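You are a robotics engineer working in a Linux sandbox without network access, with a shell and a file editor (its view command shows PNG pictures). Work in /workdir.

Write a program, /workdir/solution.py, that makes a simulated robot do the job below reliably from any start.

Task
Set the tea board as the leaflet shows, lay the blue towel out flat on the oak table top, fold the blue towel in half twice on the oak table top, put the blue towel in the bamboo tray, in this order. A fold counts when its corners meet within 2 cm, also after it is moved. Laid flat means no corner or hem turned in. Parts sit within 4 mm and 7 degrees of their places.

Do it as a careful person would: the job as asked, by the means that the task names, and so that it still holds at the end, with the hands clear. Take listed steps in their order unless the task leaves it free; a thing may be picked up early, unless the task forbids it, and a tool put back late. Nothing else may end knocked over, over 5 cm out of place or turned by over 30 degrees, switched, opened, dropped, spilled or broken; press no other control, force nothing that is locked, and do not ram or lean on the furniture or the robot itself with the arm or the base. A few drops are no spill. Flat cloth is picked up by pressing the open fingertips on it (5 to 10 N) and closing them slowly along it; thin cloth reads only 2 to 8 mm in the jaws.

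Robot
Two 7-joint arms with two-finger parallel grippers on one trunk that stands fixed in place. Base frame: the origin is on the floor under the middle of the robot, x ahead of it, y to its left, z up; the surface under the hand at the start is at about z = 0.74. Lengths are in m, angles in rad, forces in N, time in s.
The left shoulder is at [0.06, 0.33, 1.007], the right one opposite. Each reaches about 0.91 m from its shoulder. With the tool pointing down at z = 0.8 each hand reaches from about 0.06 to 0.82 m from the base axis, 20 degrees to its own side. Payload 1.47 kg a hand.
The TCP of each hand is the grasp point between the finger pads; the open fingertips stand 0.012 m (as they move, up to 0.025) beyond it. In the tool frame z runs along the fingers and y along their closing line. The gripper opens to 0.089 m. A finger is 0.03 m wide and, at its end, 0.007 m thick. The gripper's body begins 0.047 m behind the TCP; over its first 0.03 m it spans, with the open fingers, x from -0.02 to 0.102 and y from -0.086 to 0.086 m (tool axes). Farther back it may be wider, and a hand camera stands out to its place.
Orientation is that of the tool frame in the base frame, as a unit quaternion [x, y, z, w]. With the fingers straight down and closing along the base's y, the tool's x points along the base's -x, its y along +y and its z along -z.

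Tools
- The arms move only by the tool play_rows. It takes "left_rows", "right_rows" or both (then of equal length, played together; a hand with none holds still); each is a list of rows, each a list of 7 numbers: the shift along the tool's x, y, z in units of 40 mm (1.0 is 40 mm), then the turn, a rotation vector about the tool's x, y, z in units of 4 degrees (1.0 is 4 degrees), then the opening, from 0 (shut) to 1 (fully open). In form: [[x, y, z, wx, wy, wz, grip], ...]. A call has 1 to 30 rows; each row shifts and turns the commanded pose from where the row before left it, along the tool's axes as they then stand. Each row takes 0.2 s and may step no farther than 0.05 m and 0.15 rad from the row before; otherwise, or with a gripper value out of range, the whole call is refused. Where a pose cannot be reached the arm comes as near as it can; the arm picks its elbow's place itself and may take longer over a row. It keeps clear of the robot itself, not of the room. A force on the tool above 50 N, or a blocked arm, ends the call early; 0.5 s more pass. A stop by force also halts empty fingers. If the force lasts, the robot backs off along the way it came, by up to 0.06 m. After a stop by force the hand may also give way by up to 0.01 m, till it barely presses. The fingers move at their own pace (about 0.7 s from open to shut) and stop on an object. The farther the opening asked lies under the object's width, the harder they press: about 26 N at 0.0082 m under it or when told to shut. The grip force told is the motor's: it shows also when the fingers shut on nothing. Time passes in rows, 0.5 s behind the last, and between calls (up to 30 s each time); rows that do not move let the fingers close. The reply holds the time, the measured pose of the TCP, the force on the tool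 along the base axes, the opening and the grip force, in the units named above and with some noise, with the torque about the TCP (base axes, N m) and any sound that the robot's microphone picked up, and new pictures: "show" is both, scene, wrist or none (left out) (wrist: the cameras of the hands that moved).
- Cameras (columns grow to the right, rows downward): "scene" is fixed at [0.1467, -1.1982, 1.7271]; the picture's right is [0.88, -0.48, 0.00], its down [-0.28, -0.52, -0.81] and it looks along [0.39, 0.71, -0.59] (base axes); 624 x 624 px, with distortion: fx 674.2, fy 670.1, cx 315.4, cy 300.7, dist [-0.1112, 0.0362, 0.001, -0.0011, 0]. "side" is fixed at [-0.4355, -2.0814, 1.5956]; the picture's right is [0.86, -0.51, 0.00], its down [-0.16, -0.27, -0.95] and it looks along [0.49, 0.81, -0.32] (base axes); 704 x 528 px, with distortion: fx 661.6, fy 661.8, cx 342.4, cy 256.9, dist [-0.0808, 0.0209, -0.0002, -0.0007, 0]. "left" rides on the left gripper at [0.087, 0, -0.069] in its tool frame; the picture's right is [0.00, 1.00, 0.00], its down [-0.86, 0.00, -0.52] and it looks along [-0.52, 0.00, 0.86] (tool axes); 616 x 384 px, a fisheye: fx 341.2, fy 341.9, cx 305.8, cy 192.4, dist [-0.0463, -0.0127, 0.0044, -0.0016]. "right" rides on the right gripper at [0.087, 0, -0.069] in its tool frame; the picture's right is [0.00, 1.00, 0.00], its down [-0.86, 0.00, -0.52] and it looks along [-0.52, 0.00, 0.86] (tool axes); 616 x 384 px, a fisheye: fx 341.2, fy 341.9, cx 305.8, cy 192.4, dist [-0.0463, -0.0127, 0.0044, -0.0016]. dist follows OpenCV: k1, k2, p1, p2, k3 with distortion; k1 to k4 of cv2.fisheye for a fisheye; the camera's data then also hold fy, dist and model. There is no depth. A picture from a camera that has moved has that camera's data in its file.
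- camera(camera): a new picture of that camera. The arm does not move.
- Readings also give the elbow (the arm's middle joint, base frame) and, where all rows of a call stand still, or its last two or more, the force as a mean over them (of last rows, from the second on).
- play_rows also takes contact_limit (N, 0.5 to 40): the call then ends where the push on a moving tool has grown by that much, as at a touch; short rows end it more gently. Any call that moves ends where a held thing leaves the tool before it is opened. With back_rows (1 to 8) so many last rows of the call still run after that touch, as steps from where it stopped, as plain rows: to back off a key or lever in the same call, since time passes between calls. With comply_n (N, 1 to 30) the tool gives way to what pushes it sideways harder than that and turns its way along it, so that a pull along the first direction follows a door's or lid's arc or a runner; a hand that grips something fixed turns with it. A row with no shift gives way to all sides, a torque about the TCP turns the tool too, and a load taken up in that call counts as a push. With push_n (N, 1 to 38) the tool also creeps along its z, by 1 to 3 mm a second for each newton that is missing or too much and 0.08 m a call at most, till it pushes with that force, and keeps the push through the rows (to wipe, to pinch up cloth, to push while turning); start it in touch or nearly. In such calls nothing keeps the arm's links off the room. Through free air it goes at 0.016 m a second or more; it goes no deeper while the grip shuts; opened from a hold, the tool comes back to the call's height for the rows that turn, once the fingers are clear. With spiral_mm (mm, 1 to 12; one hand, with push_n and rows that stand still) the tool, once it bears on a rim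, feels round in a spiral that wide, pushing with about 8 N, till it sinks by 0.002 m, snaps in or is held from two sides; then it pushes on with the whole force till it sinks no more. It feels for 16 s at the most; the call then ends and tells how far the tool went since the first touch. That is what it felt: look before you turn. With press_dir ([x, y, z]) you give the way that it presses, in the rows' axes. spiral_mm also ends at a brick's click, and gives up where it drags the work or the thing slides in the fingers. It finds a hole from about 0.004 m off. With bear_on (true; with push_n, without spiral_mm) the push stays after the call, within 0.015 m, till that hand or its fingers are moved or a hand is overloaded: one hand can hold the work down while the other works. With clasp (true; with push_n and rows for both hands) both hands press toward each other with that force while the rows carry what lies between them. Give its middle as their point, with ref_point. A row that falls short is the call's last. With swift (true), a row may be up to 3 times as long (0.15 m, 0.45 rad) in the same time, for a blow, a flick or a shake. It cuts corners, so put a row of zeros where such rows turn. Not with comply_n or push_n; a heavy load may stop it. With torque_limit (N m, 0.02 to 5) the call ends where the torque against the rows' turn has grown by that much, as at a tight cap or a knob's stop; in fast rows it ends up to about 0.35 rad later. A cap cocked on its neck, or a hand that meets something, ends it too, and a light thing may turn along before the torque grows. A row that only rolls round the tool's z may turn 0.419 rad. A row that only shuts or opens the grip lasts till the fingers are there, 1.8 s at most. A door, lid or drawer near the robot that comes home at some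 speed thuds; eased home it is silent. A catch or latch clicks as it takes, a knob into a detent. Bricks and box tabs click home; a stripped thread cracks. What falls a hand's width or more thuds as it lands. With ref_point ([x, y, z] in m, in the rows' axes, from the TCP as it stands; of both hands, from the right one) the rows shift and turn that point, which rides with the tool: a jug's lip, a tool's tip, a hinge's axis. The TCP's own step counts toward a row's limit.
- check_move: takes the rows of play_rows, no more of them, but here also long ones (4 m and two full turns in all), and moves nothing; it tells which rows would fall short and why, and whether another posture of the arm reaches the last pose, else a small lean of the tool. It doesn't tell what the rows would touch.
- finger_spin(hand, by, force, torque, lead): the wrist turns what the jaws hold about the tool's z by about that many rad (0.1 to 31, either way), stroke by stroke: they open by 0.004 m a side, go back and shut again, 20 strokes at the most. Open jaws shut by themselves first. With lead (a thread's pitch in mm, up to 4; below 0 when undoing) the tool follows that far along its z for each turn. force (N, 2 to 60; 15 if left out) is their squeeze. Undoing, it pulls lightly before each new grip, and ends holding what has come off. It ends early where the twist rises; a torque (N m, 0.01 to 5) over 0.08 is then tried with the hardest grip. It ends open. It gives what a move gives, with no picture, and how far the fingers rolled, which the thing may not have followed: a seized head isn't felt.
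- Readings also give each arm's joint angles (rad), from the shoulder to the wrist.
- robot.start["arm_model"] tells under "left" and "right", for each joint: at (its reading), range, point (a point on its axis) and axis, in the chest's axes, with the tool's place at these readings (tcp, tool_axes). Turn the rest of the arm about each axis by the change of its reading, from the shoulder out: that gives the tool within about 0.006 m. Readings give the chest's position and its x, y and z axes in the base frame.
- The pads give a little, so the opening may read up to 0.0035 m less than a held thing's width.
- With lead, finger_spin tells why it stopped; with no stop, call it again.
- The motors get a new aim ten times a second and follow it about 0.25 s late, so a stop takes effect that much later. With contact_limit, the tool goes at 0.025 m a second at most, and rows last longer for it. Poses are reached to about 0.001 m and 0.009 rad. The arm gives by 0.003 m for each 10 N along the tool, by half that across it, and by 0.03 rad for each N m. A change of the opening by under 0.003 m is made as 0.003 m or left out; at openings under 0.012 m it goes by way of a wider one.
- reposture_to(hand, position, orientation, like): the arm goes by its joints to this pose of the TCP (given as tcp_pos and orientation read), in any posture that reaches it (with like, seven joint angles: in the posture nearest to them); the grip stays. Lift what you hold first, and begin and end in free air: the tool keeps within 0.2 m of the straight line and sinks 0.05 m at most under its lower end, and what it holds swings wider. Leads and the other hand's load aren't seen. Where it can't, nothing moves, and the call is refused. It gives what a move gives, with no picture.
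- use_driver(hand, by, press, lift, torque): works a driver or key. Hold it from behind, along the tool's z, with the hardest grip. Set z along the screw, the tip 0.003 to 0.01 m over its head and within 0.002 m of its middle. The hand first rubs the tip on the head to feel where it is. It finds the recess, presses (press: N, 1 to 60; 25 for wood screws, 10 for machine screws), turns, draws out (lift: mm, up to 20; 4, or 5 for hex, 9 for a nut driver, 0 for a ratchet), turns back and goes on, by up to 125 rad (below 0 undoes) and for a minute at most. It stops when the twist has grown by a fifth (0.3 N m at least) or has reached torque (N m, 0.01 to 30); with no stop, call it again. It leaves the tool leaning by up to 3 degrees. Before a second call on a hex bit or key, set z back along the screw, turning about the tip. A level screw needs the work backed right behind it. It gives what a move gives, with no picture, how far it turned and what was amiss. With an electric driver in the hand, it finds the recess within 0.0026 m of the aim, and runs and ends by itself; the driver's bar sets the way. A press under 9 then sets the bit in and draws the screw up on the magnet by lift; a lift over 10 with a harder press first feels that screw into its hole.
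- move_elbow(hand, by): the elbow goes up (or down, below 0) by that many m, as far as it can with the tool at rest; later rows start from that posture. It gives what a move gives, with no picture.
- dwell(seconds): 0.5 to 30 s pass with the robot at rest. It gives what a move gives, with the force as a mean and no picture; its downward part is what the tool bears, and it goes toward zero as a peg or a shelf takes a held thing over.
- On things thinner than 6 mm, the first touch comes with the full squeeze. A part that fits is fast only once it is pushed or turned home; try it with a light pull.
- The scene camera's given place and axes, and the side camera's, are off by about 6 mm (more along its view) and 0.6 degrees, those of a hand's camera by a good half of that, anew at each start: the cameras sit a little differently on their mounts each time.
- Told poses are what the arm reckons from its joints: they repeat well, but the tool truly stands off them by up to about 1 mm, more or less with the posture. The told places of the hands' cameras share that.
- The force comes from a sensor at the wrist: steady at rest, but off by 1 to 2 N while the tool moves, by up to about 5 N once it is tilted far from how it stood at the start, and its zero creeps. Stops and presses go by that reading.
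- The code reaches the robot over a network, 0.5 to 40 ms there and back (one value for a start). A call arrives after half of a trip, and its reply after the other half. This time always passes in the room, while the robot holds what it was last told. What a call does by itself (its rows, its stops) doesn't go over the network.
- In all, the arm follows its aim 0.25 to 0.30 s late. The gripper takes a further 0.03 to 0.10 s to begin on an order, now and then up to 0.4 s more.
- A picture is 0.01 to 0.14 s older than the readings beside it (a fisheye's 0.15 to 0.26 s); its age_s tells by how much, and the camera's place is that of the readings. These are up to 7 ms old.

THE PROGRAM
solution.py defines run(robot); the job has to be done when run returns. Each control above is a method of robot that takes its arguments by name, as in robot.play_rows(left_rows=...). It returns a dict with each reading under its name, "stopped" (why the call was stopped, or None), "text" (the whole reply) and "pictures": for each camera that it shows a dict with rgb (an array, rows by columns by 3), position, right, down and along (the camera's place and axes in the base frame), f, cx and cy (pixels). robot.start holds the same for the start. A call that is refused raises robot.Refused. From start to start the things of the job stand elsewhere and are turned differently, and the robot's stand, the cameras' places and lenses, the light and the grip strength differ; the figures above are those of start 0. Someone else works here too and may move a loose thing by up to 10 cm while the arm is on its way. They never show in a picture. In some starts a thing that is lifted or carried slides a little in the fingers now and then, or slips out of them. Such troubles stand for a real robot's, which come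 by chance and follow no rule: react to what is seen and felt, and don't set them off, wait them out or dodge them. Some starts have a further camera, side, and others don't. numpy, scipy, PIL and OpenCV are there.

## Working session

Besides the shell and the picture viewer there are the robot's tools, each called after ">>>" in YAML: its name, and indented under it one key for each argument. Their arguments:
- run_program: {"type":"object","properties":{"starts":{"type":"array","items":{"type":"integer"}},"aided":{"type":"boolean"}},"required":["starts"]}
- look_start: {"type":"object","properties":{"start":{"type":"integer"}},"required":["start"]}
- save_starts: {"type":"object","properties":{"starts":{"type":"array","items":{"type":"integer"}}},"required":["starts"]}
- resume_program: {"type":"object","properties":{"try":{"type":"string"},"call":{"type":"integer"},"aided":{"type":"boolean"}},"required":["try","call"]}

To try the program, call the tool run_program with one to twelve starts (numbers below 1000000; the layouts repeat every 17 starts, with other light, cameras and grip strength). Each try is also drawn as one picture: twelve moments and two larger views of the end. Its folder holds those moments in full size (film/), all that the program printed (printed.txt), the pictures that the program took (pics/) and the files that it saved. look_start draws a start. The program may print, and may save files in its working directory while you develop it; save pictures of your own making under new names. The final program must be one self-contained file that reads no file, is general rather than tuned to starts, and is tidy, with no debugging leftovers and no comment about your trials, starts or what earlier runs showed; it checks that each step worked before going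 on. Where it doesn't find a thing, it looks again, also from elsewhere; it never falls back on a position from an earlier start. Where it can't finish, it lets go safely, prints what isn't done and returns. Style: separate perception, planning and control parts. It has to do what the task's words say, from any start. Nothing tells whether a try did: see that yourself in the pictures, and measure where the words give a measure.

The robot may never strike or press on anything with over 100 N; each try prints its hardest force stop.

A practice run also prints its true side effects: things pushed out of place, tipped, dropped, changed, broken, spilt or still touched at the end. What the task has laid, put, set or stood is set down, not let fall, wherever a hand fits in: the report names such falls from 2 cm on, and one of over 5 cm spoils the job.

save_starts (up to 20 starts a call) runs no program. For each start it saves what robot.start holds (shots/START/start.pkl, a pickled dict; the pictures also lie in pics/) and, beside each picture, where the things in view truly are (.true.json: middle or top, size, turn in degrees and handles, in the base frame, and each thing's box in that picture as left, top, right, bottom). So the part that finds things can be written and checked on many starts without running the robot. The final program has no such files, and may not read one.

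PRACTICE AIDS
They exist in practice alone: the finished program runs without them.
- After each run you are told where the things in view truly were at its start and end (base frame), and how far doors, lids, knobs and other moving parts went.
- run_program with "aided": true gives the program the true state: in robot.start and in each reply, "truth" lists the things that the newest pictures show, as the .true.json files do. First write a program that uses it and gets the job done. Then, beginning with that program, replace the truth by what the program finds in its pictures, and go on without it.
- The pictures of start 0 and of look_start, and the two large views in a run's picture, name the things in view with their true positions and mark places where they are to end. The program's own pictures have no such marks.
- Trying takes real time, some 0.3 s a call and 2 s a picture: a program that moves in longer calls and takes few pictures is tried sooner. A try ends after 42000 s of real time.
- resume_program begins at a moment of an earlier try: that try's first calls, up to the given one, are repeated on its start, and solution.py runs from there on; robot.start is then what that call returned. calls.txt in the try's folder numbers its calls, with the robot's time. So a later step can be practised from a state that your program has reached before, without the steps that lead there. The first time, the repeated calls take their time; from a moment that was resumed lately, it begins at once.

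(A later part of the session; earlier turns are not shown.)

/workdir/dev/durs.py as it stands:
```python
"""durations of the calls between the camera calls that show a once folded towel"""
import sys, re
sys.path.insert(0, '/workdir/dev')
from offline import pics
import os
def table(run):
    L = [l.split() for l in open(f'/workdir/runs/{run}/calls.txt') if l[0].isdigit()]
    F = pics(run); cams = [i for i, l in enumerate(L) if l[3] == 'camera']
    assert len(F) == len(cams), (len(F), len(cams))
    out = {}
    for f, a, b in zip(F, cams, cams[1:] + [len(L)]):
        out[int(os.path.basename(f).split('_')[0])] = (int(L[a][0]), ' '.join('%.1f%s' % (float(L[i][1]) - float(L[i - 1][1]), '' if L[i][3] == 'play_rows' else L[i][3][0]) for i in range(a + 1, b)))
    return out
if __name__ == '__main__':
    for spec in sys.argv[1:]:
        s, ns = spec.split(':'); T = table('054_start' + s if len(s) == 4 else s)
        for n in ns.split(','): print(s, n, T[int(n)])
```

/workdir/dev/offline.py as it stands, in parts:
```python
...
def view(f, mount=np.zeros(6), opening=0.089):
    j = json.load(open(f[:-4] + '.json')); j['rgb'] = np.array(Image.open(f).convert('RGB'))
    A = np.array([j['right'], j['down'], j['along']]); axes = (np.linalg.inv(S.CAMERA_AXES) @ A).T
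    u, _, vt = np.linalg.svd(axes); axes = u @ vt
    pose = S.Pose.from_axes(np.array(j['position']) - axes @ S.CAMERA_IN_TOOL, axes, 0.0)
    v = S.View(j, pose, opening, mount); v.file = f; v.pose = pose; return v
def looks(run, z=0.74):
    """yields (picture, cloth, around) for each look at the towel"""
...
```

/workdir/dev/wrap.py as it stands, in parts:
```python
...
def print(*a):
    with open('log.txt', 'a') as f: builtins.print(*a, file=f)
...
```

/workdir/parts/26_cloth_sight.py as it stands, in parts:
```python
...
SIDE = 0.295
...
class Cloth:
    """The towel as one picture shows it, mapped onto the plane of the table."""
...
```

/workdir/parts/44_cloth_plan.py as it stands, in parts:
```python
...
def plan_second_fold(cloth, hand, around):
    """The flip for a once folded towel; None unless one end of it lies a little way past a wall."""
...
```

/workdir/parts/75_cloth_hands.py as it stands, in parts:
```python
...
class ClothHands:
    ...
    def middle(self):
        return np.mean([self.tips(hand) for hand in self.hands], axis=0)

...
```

View /tmp/a.png

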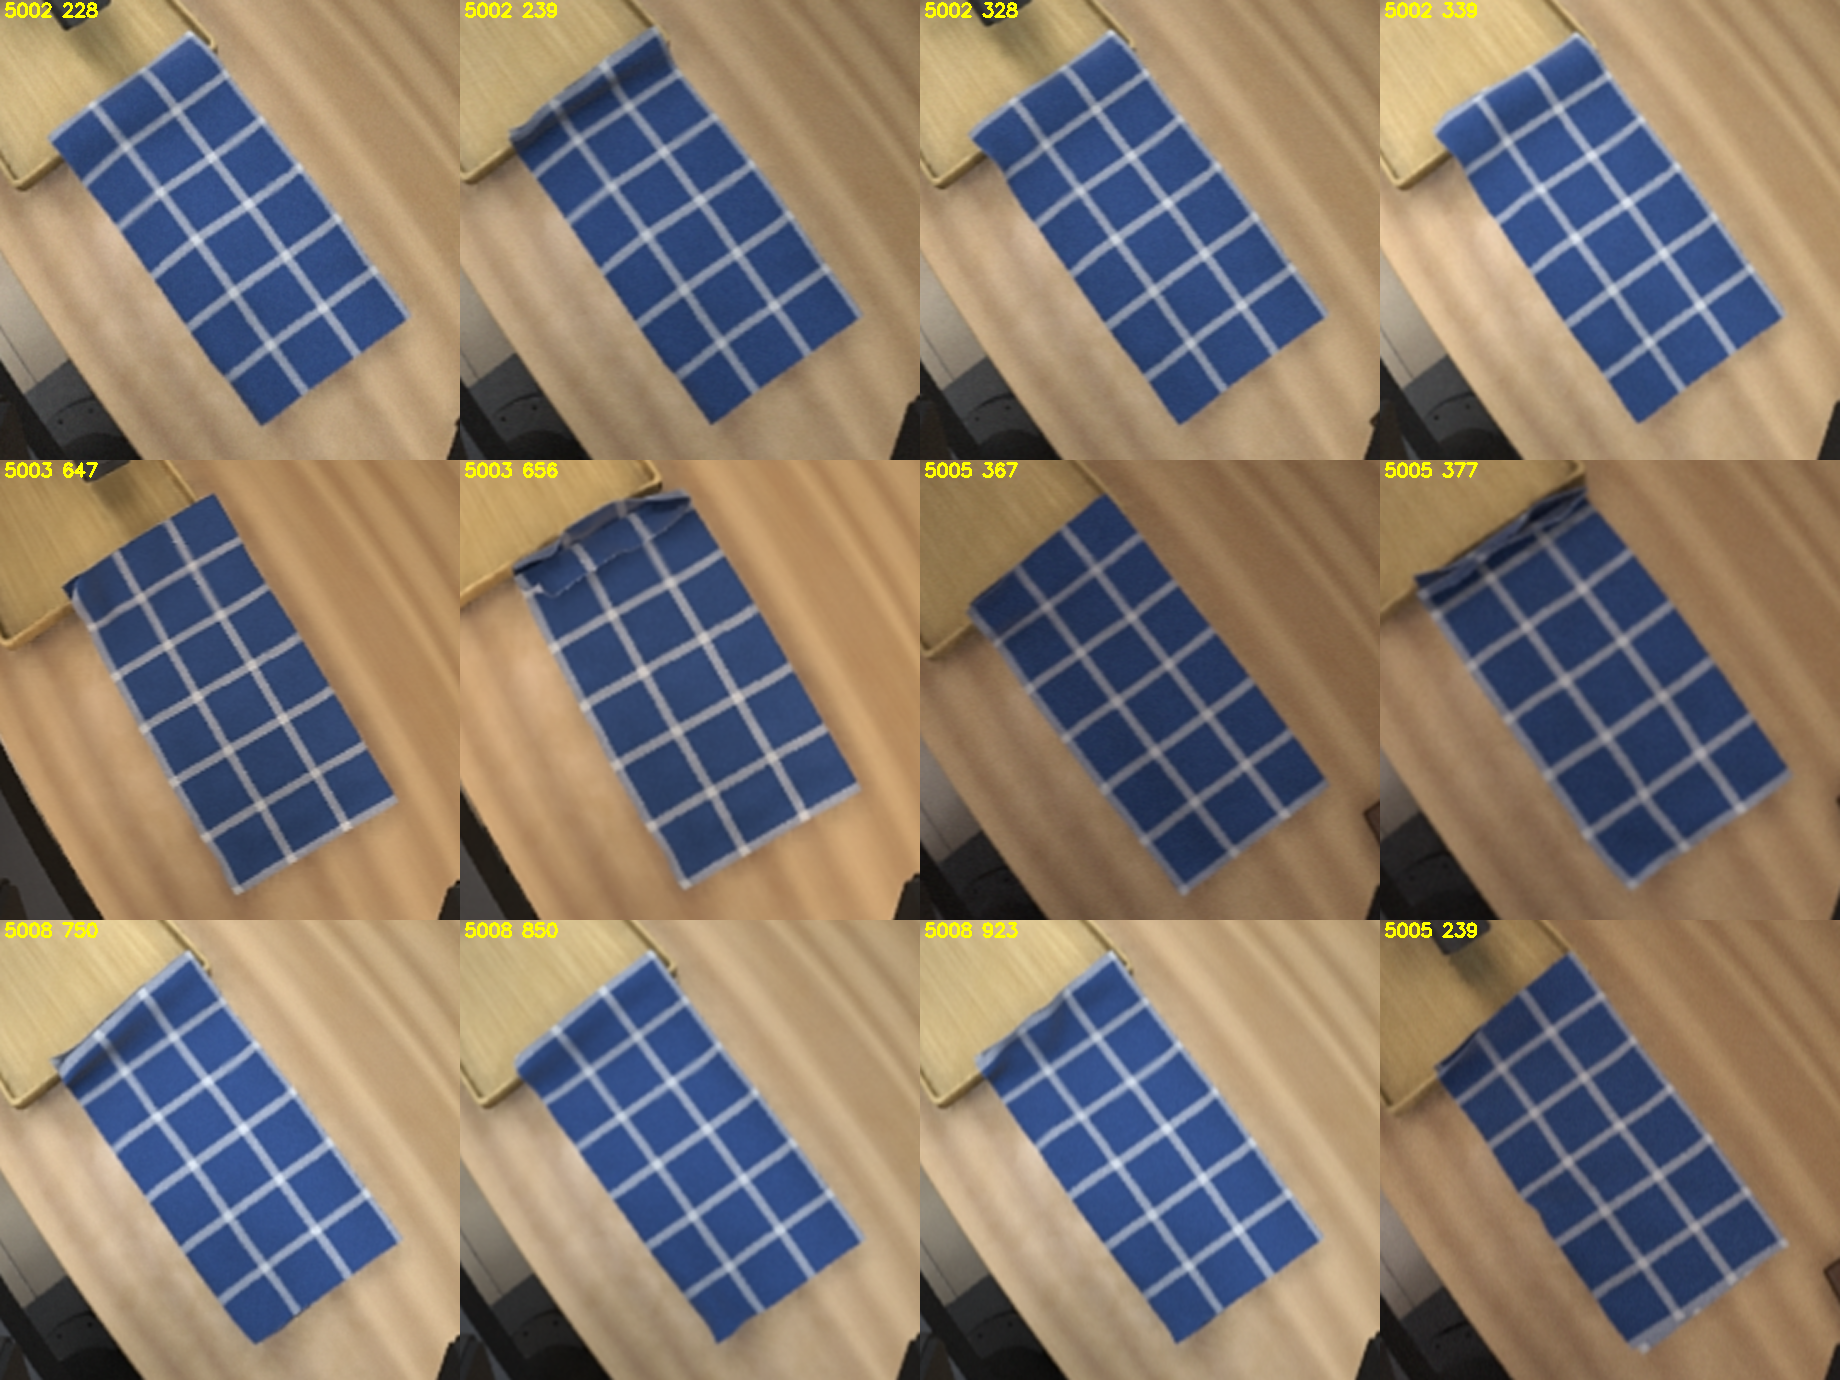

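```bash
cd /workdir; cat > /tmp/t.py <<'EOF'
import sys; sys.path.insert(0, '/workdir/dev')
from offline import *
from sol import *
from durs import table
import pickle
keep = {}
for s in sys.argv[1:]:
    run = '054_start' + s; T = table(run); prev = None
    for f, c, around in looks(run):
        if c is None or not around: continue
        n = int(os.path.basename(f).split('_')[0]); keep[n] = (c.view.file, c.view.place, c.view.axes, around.tray, c.middle, c.view.told_place, c.view.told_axes)
        if 0.47 < c.area / SIDE ** 2 < 0.56 and c.frame and (T[n][1].split()[1:3] and 2.4 < float(T[n][1].replace('1.2m ', '').split()[2].rstrip('mr')) < 3.1):
            c2 = Cloth(c.view, 0.742, c.middle); fl = plan_second_fold(c2, 'left', around)
            print(s, n, np.round(c2.frame.sides * 1000).astype(int), fl and 'over %.0f len %.0f' % (1000 * fl.over, 1000 * (fl.over + fl.far)), 'tray', around.tray.middle.round(4), '|', T[n][1])
    pickle.dump(keep, open(f'/tmp/keep{s}.pkl', 'wb')); keep = {}
EOF
(python3 /tmp/t.py 5001 5002 5003 5004 5005 > /tmp/o1.txt 2>&1 &); python3 /tmp/t.py 5006 5007 5008 5009 5010 5011 > /tmp/o2.txt 2>&1; sleep 8; cat /tmp/o1.txt /tmp/o2.txt
```

```text
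5001 210 [146 308 151 299] over 22 len 291 tray [0.3311 0.4631] | 4.3 1.2 2.7 3.1 5.0 1.3 1.5 4.5 1.2m
5002 228 [293 145 299 151] over 17 len 284 tray [0.3627 0.3607] | 3.4 1.2m 1.2 2.8 3.2 2.9 1.4 1.6 3.8
Traceback (most recent call last):
  File "/tmp/t.py", line 12, in <module>
    if 0.47 < c.area / SIDE ** 2 < 0.56 and c.frame and (T[n][1].split()[1:3] and 2.4 < float(T[n][1].replace('1.2m ', '').split()[2].rstrip('mr')) < 3.1):
                                                                                              ~~~~~~~~~~~~~~~~~~~~~~~~~~~~~~~~~~~~^^^
IndexError: list index out of range
5006 253 [297 144 305 153] over 23 len 289 tray [0.3798 0.2601] | 3.0 1.1 3.0 3.2 5.2 1.4 1.5 3.8 1.4m
5006 762 [144 308 151 300] over 24 len 292 tray [0.3798 0.2601] | 2.9 1.2 3.0 3.1 5.2 1.4 1.6 3.9 1.3m
5007 315 [293 143 298 147] over 17 len 284 tray [0.3803 0.4105] | 4.2 1.2 2.7 3.2 5.2 1.3 1.5 4.4
Traceback (most recent call last):
  File "/tmp/t.py", line 12, in <module>
    if 0.47 < c.area / SIDE ** 2 < 0.56 and c.frame and (T[n][1].split()[1:3] and 2.4 < float(T[n][1].replace('1.2m ', '').split()[2].rstrip('mr')) < 3.1):
                                                                                              ~~~~~~~~~~~~~~~~~~~~~~~~~~~~~~~~~~~~^^^
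IndexError: list index out of range
```

```bash
cd /workdir; wc -l parts/*.py; cat parts/80_towel.py
```

```text
    16 parts/00_head.py
    87 parts/10_geometry.py
    72 parts/20_view.py
   275 parts/22_tea_sight.py
    90 parts/24_table_sight.py
    61 parts/25_tray_sight.py
   195 parts/26_cloth_sight.py
   168 parts/40_plan.py
   615 parts/44_cloth_plan.py
   145 parts/50_control.py
    79 parts/60_station.py
   308 parts/70_tea.py
   190 parts/75_cloth_hands.py
   285 parts/80_towel.py
    16 parts/90_run.py
  2602 total

# ---------------------------------------------------------------- the job: the towel

class Towel:
    """Spreads the towel, folds it twice and lays it in the tray. The right hand does the looking."""

    LOOKOUTS = ((0.42, 0.16), (0.4, -0.2), (0.3, 0.2), (0.55, 0.1), (0.45, -0.45))
    PATIENCE = 38           # how often the towel is taken up before the job is given up
    STROKES = 6             # at most, after each lay

    def __init__(self, station, tea):
        self.station, self.arms, self.tea, self.z = station, station.arms, tea, station.z
        self.hands = ClothHands(station)
        self.cloth = self.tray = self.around = None
        self.place = tea.towel[:, :2].mean(0) if len(tea.towel) else np.array(self.LOOKOUTS[0])
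        self.barred = []            # hands and the places that they have failed to get to
        self.folder = "left"        # the hand that makes the second fold
        self.fold = 0.0             # the way that the last fold faces
        self.open_side = 0.0        # and the way that the towel's own corners lie in the folded towel
        self.curled = None          # the way that the hem faces that was held last
        self.takes = self.misses = 0

    def run(self):
        steps = {"The first fold": self.fold_once, "The second fold": self.fold_again, "Putting it in the tray": self.stow}
        self.look()
        while True:
            self.spread()
            print("The towel lies flat.")
            failed = next((name for name, step in steps.items() if not step()), None)
            if failed is None:
                return
            print(f"{failed} did not come out right.")
            if self.takes >= self.PATIENCE:
                raise Unfinished("the towel is not folded in the tray")
            self.loosen()

    def leeway(self, least):
        """What the checks let pass; it doubles over the last third of the patience."""
        return least * np.interp(self.takes / self.PATIENCE, (0.67, 1.0), (1.0, 2.0))

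    # -- looking

    def view_of(self, place):
        """A picture from high over a place, with the left hand out of it."""
        out = place - SHOULDER["right"][:2]
        slope = 1.6 * max(0.0, norm(out) - 0.72)
        pose = looking_at(at(place - 0.07 * unit(out), self.z), 0.45, angle_of(out) - math.pi, 0.6 + slope)
        aside = np.array([0.36, np.clip(place[1] + 0.36, 0.45, 0.65), self.z + 0.28])
        self.station.travel({"right": pose, "left": Pose(aside, allowed_yaw("left", aside, self.arms.pose("left").yaw))},
                            {"right": MAX_OPENING}, rest=2, ceiling=0.15)
        view = self.station.view("right")
        self.station.table.add(view, self.z)
        return view

    def find_tray(self):
        for place in ([] if self.tray is None else [self.tray.middle]) + [np.array(place) for place in self.LOOKOUTS]:
            found = find_tray(self.view_of(place), self.z)
            if found:
                self.tray = found
                return
        raise Unfinished("the tray was not found")

    def look(self, height=0.0):
        """Finds the towel, whose edges are at some height; the tray and the free room are brought up to date as well."""
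        lookouts = iter(self.LOOKOUTS)
        for _ in range(len(self.LOOKOUTS) + 3):
            view = self.view_of(self.place)
            cloth = Cloth(view, self.z + height, self.place)
            moved, self.place = norm(cloth.middle - self.place), cloth.middle
            if cloth.whole or (cloth.found and moved < 0.02):
                break
            if not cloth.found:
                self.place = np.array(next(lookouts, self.LOOKOUTS[0]))
        if not cloth.found:
            raise Unfinished("the towel was not found")
        fit = self.tray and fit_tray(view, self.tray, self.z)
        if not fit or fit.quality < 0.6 or norm(fit.middle - self.tray.middle) > 0.008:
            self.tray = find_tray(view, self.z) or self.tray
        if self.tray is None:
            self.find_tray()
        self.station.table.add_under(cloth.grid[cloth.mask][::5])
        self.tea.towel = np.zeros((0, 3))
        self.cloth = cloth
        self.around = Surroundings(self.station.table, self.tea.board, self.tray, self.tea.clutter(), self.z, self.barred)

    def still_there(self, hand, point):
        """Whether a hand, over a point, sees the towel where it was. Only the right camera's seat is known well."""
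        radius, leeway = (0.14, 0.008) if self.cloth.frame and self.cloth.area > 0.4 * SIDE ** 2 else (0.06, 0.018)
        moved = self.cloth.moved(self.station.view(hand), point, radius, self.z)
        return moved < max(leeway, 0.014 * (hand == "left")) + 0.003 * self.misses

    # -- handling

    def take(self, grasp):
        """Pinches the towel; if that fails, looks at it again."""
        self.takes += 1
        if not self.hands.approach(grasp):
            self.barred += [(hand, hold.point) for hand, hold in grasp.holds.items()]
        elif self.still_there(max(grasp.holds), grasp.holds[max(grasp.holds)].point):
            if self.hands.pinch(grasp):
                self.misses, self.barred = 0, []
                return True
            self.hands.let_go()
        self.misses += 1
        self.look()
        return False

    def hang_and_lay(self, grasp, lay, speed):
        """Lays the held towel down, still holding it. True if it went as planned."""
        hands = self.hands
        if not hands.hang(lay, grasp.turn, speed):
            return False
        if len(hands.hands) == 2:
            hands.stretch(SIDE - 0.02)
        return hands.holding() == hands.hands and hands.lay_down(lay, speed)

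    def put_down(self, grasp, lay):
        """Lets go of the towel, after bringing it down on the table if it is not there yet.
        A hand that is left alone with it lays it down by itself, or puts it back if it has only begun to lift it."""
        hands, place = self.hands, lay.middle
        if len(hands.holding()) == 1 < len(hands.hands):
            hand, = hands.hands = hands.holding()
            self.station.travel({OTHER[hand]: self.station.home(OTHER[hand], hands.ASIDE)})
            if hands.middle()[2] > self.z + 0.2:
                lay = plan_tip_lay(self.around, hand) or lay
                hands.lay_down(lay, 0.2)
                place = lay.middle
            elif norm(hands.middle()[:2] - grasp.holds[hand].point) < 0.08:
                place = grasp.holds[hand].point
        hands.set_down(place)
        self.place = lay.middle
        hands.let_go(lay.way)

    def lay_anew(self, *planners):
        """Hangs the towel up and lays it down as the first planner that finds a way says."""
        depth = 0.036 + 0.012 * (self.misses % 3)
        plan = next(filter(None, (planner(self.cloth, self.around, self.hands.yaws(), depth) for planner in planners)), None)
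        if plan is None:
            raise Unfinished("the towel lies where it cannot be taken")
        grasp, lay = plan
        if not self.take(grasp):
            return False
        self.place, self.curled = lay.middle, lay.way
        self.open_side = lay.way + math.pi * (self.cloth.is_doubled() or len(grasp.holds) == 1)
        if not (self.hang_and_lay(grasp, lay, speed=0.2) and self.hands.tip_over(lay.way)):
            self.put_down(grasp, lay)
        self.look()
        return True

    def smooth(self, leeway, done):
        """Makes one stroke, as that may shift the towel; False if there is none left to make.
        A stroke is only repeated where it has helped."""
        cloth, hands = self.cloth, self.hands
        if not cloth.is_open(0.026) or len(done) >= self.STROKES or self.around.inland_at(cloth.outline).min() <= 0:
            return False
        strokes = [(hands.smooth, stroke) for stroke in corner_strokes(cloth.frame, leeway)]
        if self.curled is not None and [make for make, _ in done].count(hands.smooth_hem) < 2:
            strokes[:0] = [(hands.smooth_hem, stroke) for stroke in hem_strokes(cloth, self.curled, leeway)
                           if self.around.inland_at(stroke.point) > 0.04]
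        for make, stroke in strokes:
            fresh = all(make != other or norm(stroke.point - cloth.middle - place) > 0.03 for other, place in done)
            grasp = fresh and plan_stroke(stroke, self.around, hands.yaws())
            if grasp and hands.approach(grasp, shut=True):
                make(grasp)
                self.look()
                helped = self.cloth.frame and self.cloth.frame.gaps.max() < cloth.frame.gaps.max() - 0.005
                done.append((None if helped else make, stroke.point - cloth.middle))
                return True
        return False

    def corners_meet(self):
        """Pats the folded towel down toward its corners, and feels whether it is as thick there as farther in."""
        hand, other = self.folder, OTHER[self.folder]
        poses = plan_pats(self.cloth, self.open_side, hand, self.around, self.arms.pose(hand).yaw, (0.055, 0.024, 0.01))
        over = poses and {hand: poses[0].shifted(0.05 * UP), other: self.station.home(other, self.hands.ASIDE)}
        if not (poses and self.station.travel(over, {hand: 0.0}, rest=1, ceiling=0.15)):
            return True
        within, _, corner = [self.hands.pat(hand, pose) for pose in poses]
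        self.hands.lift_off()
        return within - corner < self.leeway(0.0004)

    # -- the steps

    def spread(self):
        """Lays the towel anew until it lies open, then smooths it. Where that gets no further, it is
        drawn over the table's edge, turned over, which shows what is tucked under, or hung from one tip."""
        best, stalled, same_face, strokes = 0.0, 0, 0, []
        while not self.cloth.is_flat(self.leeway(0.0075)):
            if self.smooth(self.leeway(0.0075), strokes):
                continue
            if self.takes >= self.PATIENCE:
                raise Unfinished("the towel did not come flat")
            share, frame = self.cloth.area / SIDE ** 2, self.cloth.frame
            if not self.misses:
                stalled = 0 if share > best + 0.045 else stalled + 1
                best, same_face = max(best, share), same_face + (share > 0.8)
            turn_over = same_face >= (3 if frame and frame.gaps.max() > 0.022 else 5)
            unfold = partial(plan_unfold, self.open_side)
            planners = [partial(plan_two_hand_spread, turn_over=turn_over), plan_one_hand_spread, unfold]
            if not self.misses:
                planners.insert(0, partial(plan_peel, self.open_side))
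            if share > 0.9 and frame and not turn_over and (same_face >= 2 or frame.gaps.max() > 0.011):
                planners.insert(0, plan_combing)
            if stalled >= np.interp(share, (0.7, 0.9), (2, 9)) or self.misses >= 3:
                planners.insert(0, plan_one_hand_spread if share > 0.55 or self.takes % 2 else unfold)
                best, stalled, same_face = 0.0, 0, 0
            if self.lay_anew(*planners):
                strokes, same_face = [], 0 if turn_over else same_face

    def loosen(self):
        """Undoes a fold that is not good enough, or moves an open towel that could not be folded where it lay."""
        unfold = partial(plan_unfold, self.open_side)
        for _ in range(3):
            first = plan_two_hand_spread if self.cloth.area > 0.7 * SIDE ** 2 else partial(plan_peel, self.open_side)
            if self.lay_anew(first, unfold, plan_one_hand_spread):
                return

    def fold_once(self):
        for _ in range(3):
            plan = self.cloth.is_flat(self.leeway(0.0075) + 0.001) and plan_first_fold(self.cloth, self.around, self.hands.yaws())
            if plan and self.take(plan[0]):
                grasp, lay = plan
                done = self.hang_and_lay(grasp, lay, speed=0.11)
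                self.put_down(grasp, lay)
                self.folder, self.fold, self.open_side = lay.rim_hand(), lay.way, lay.way + math.pi
                self.look(0.002)
                return done
        return False

    def fold_again(self):
        hands, hand = self.hands, self.folder
        for _ in range(3):
            flip = self.is_folded(SIDE, SIDE / 2, 0.014) and plan_second_fold(self.cloth, hand, self.around)
            if not flip:
                return False
            if self.come_to_scoop(hand, flip):
                if hands.scoop(hand, flip):
                    done = hands.turn_over(flip)
                    hands.set_down(flip.places((SIDE / 4 - flip.far, 0.0))[0, :2])
                    self.place = self.cloth.middle - SIDE / 4 * heading(flip.way)
                    hands.let_go(flip.way + math.pi)
                    self.fold, self.open_side = flip.way, angle_of(-heading(flip.way) - heading(self.fold))
                    self.look(0.006)
                    return done and self.is_folded(SIDE / 2, SIDE / 2, 0.012) and self.corners_meet()
                if hands.holding():
                    hands.carry([hands.middle() + at(0.018 * heading(flip.way), 0.0)], leans=[self.arms.pose(hand).lean], speed=0.05)
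                hands.let_go(flip.way)
            self.look(0.002)
        return False

    def come_to_scoop(self, hand, flip):
        """Brings a hand over the tray. True if the towel is still where it was then."""
        over, other = flip.scoop_poses(self.z)[0], OTHER[hand]
        return (self.station.travel({hand: over}, {hand: flip.OPENING}, rest=1, ceiling=0.15)
                and self.cloth.moved(self.station.view("right"), flip.foot, 0.1, self.z) < 0.006
                and self.station.travel({other: self.station.home(other, self.hands.ASIDE)}))

    def stow(self):
        hands, hand = self.hands, self.folder
        for _ in range(3):
            stowing = self.is_folded(SIDE / 2, SIDE / 2, 0.014) and plan_stowing(self.cloth, hand, self.fold, self.around)
            if not stowing:
                return False
            over = {hand: stowing.pose(stowing.OPENING, self.z).shifted(0.06 * UP), OTHER[hand]: self.station.home(OTHER[hand], hands.ASIDE)}
            if self.station.travel(over, {hand: stowing.OPENING}, rest=1, ceiling=0.15) and self.still_there(hand, stowing.nose):
                return self.draw_into_tray(hand, stowing)
            self.look(0.006)
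        return False

    def draw_into_tray(self, hand, stowing):
        """A bad grip is not tried again, since it has shifted the layers."""
        hands = self.hands
        if not hands.nip(hand, stowing, self.leeway(0.0072)):
            hands.let_go(stowing.way)
            self.look(0.006)
            return False
        done = hands.draw(stowing)
        hands.let_go(stowing.wall.way, 0.012)
        self.place, self.open_side = self.tray.middle, self.open_side + stowing.turn()
        self.look(TRAY_FLOOR + 0.006)
        inside = done and self.tray.beyond(self.cloth.outline).max() < 0
        return inside and self.is_folded(SIDE / 2, SIDE / 2, 0.009) and self.corners_meet()

    def is_folded(self, length, width, leeway):
        return self.cloth.misfit(length, width) < self.leeway(leeway)
```

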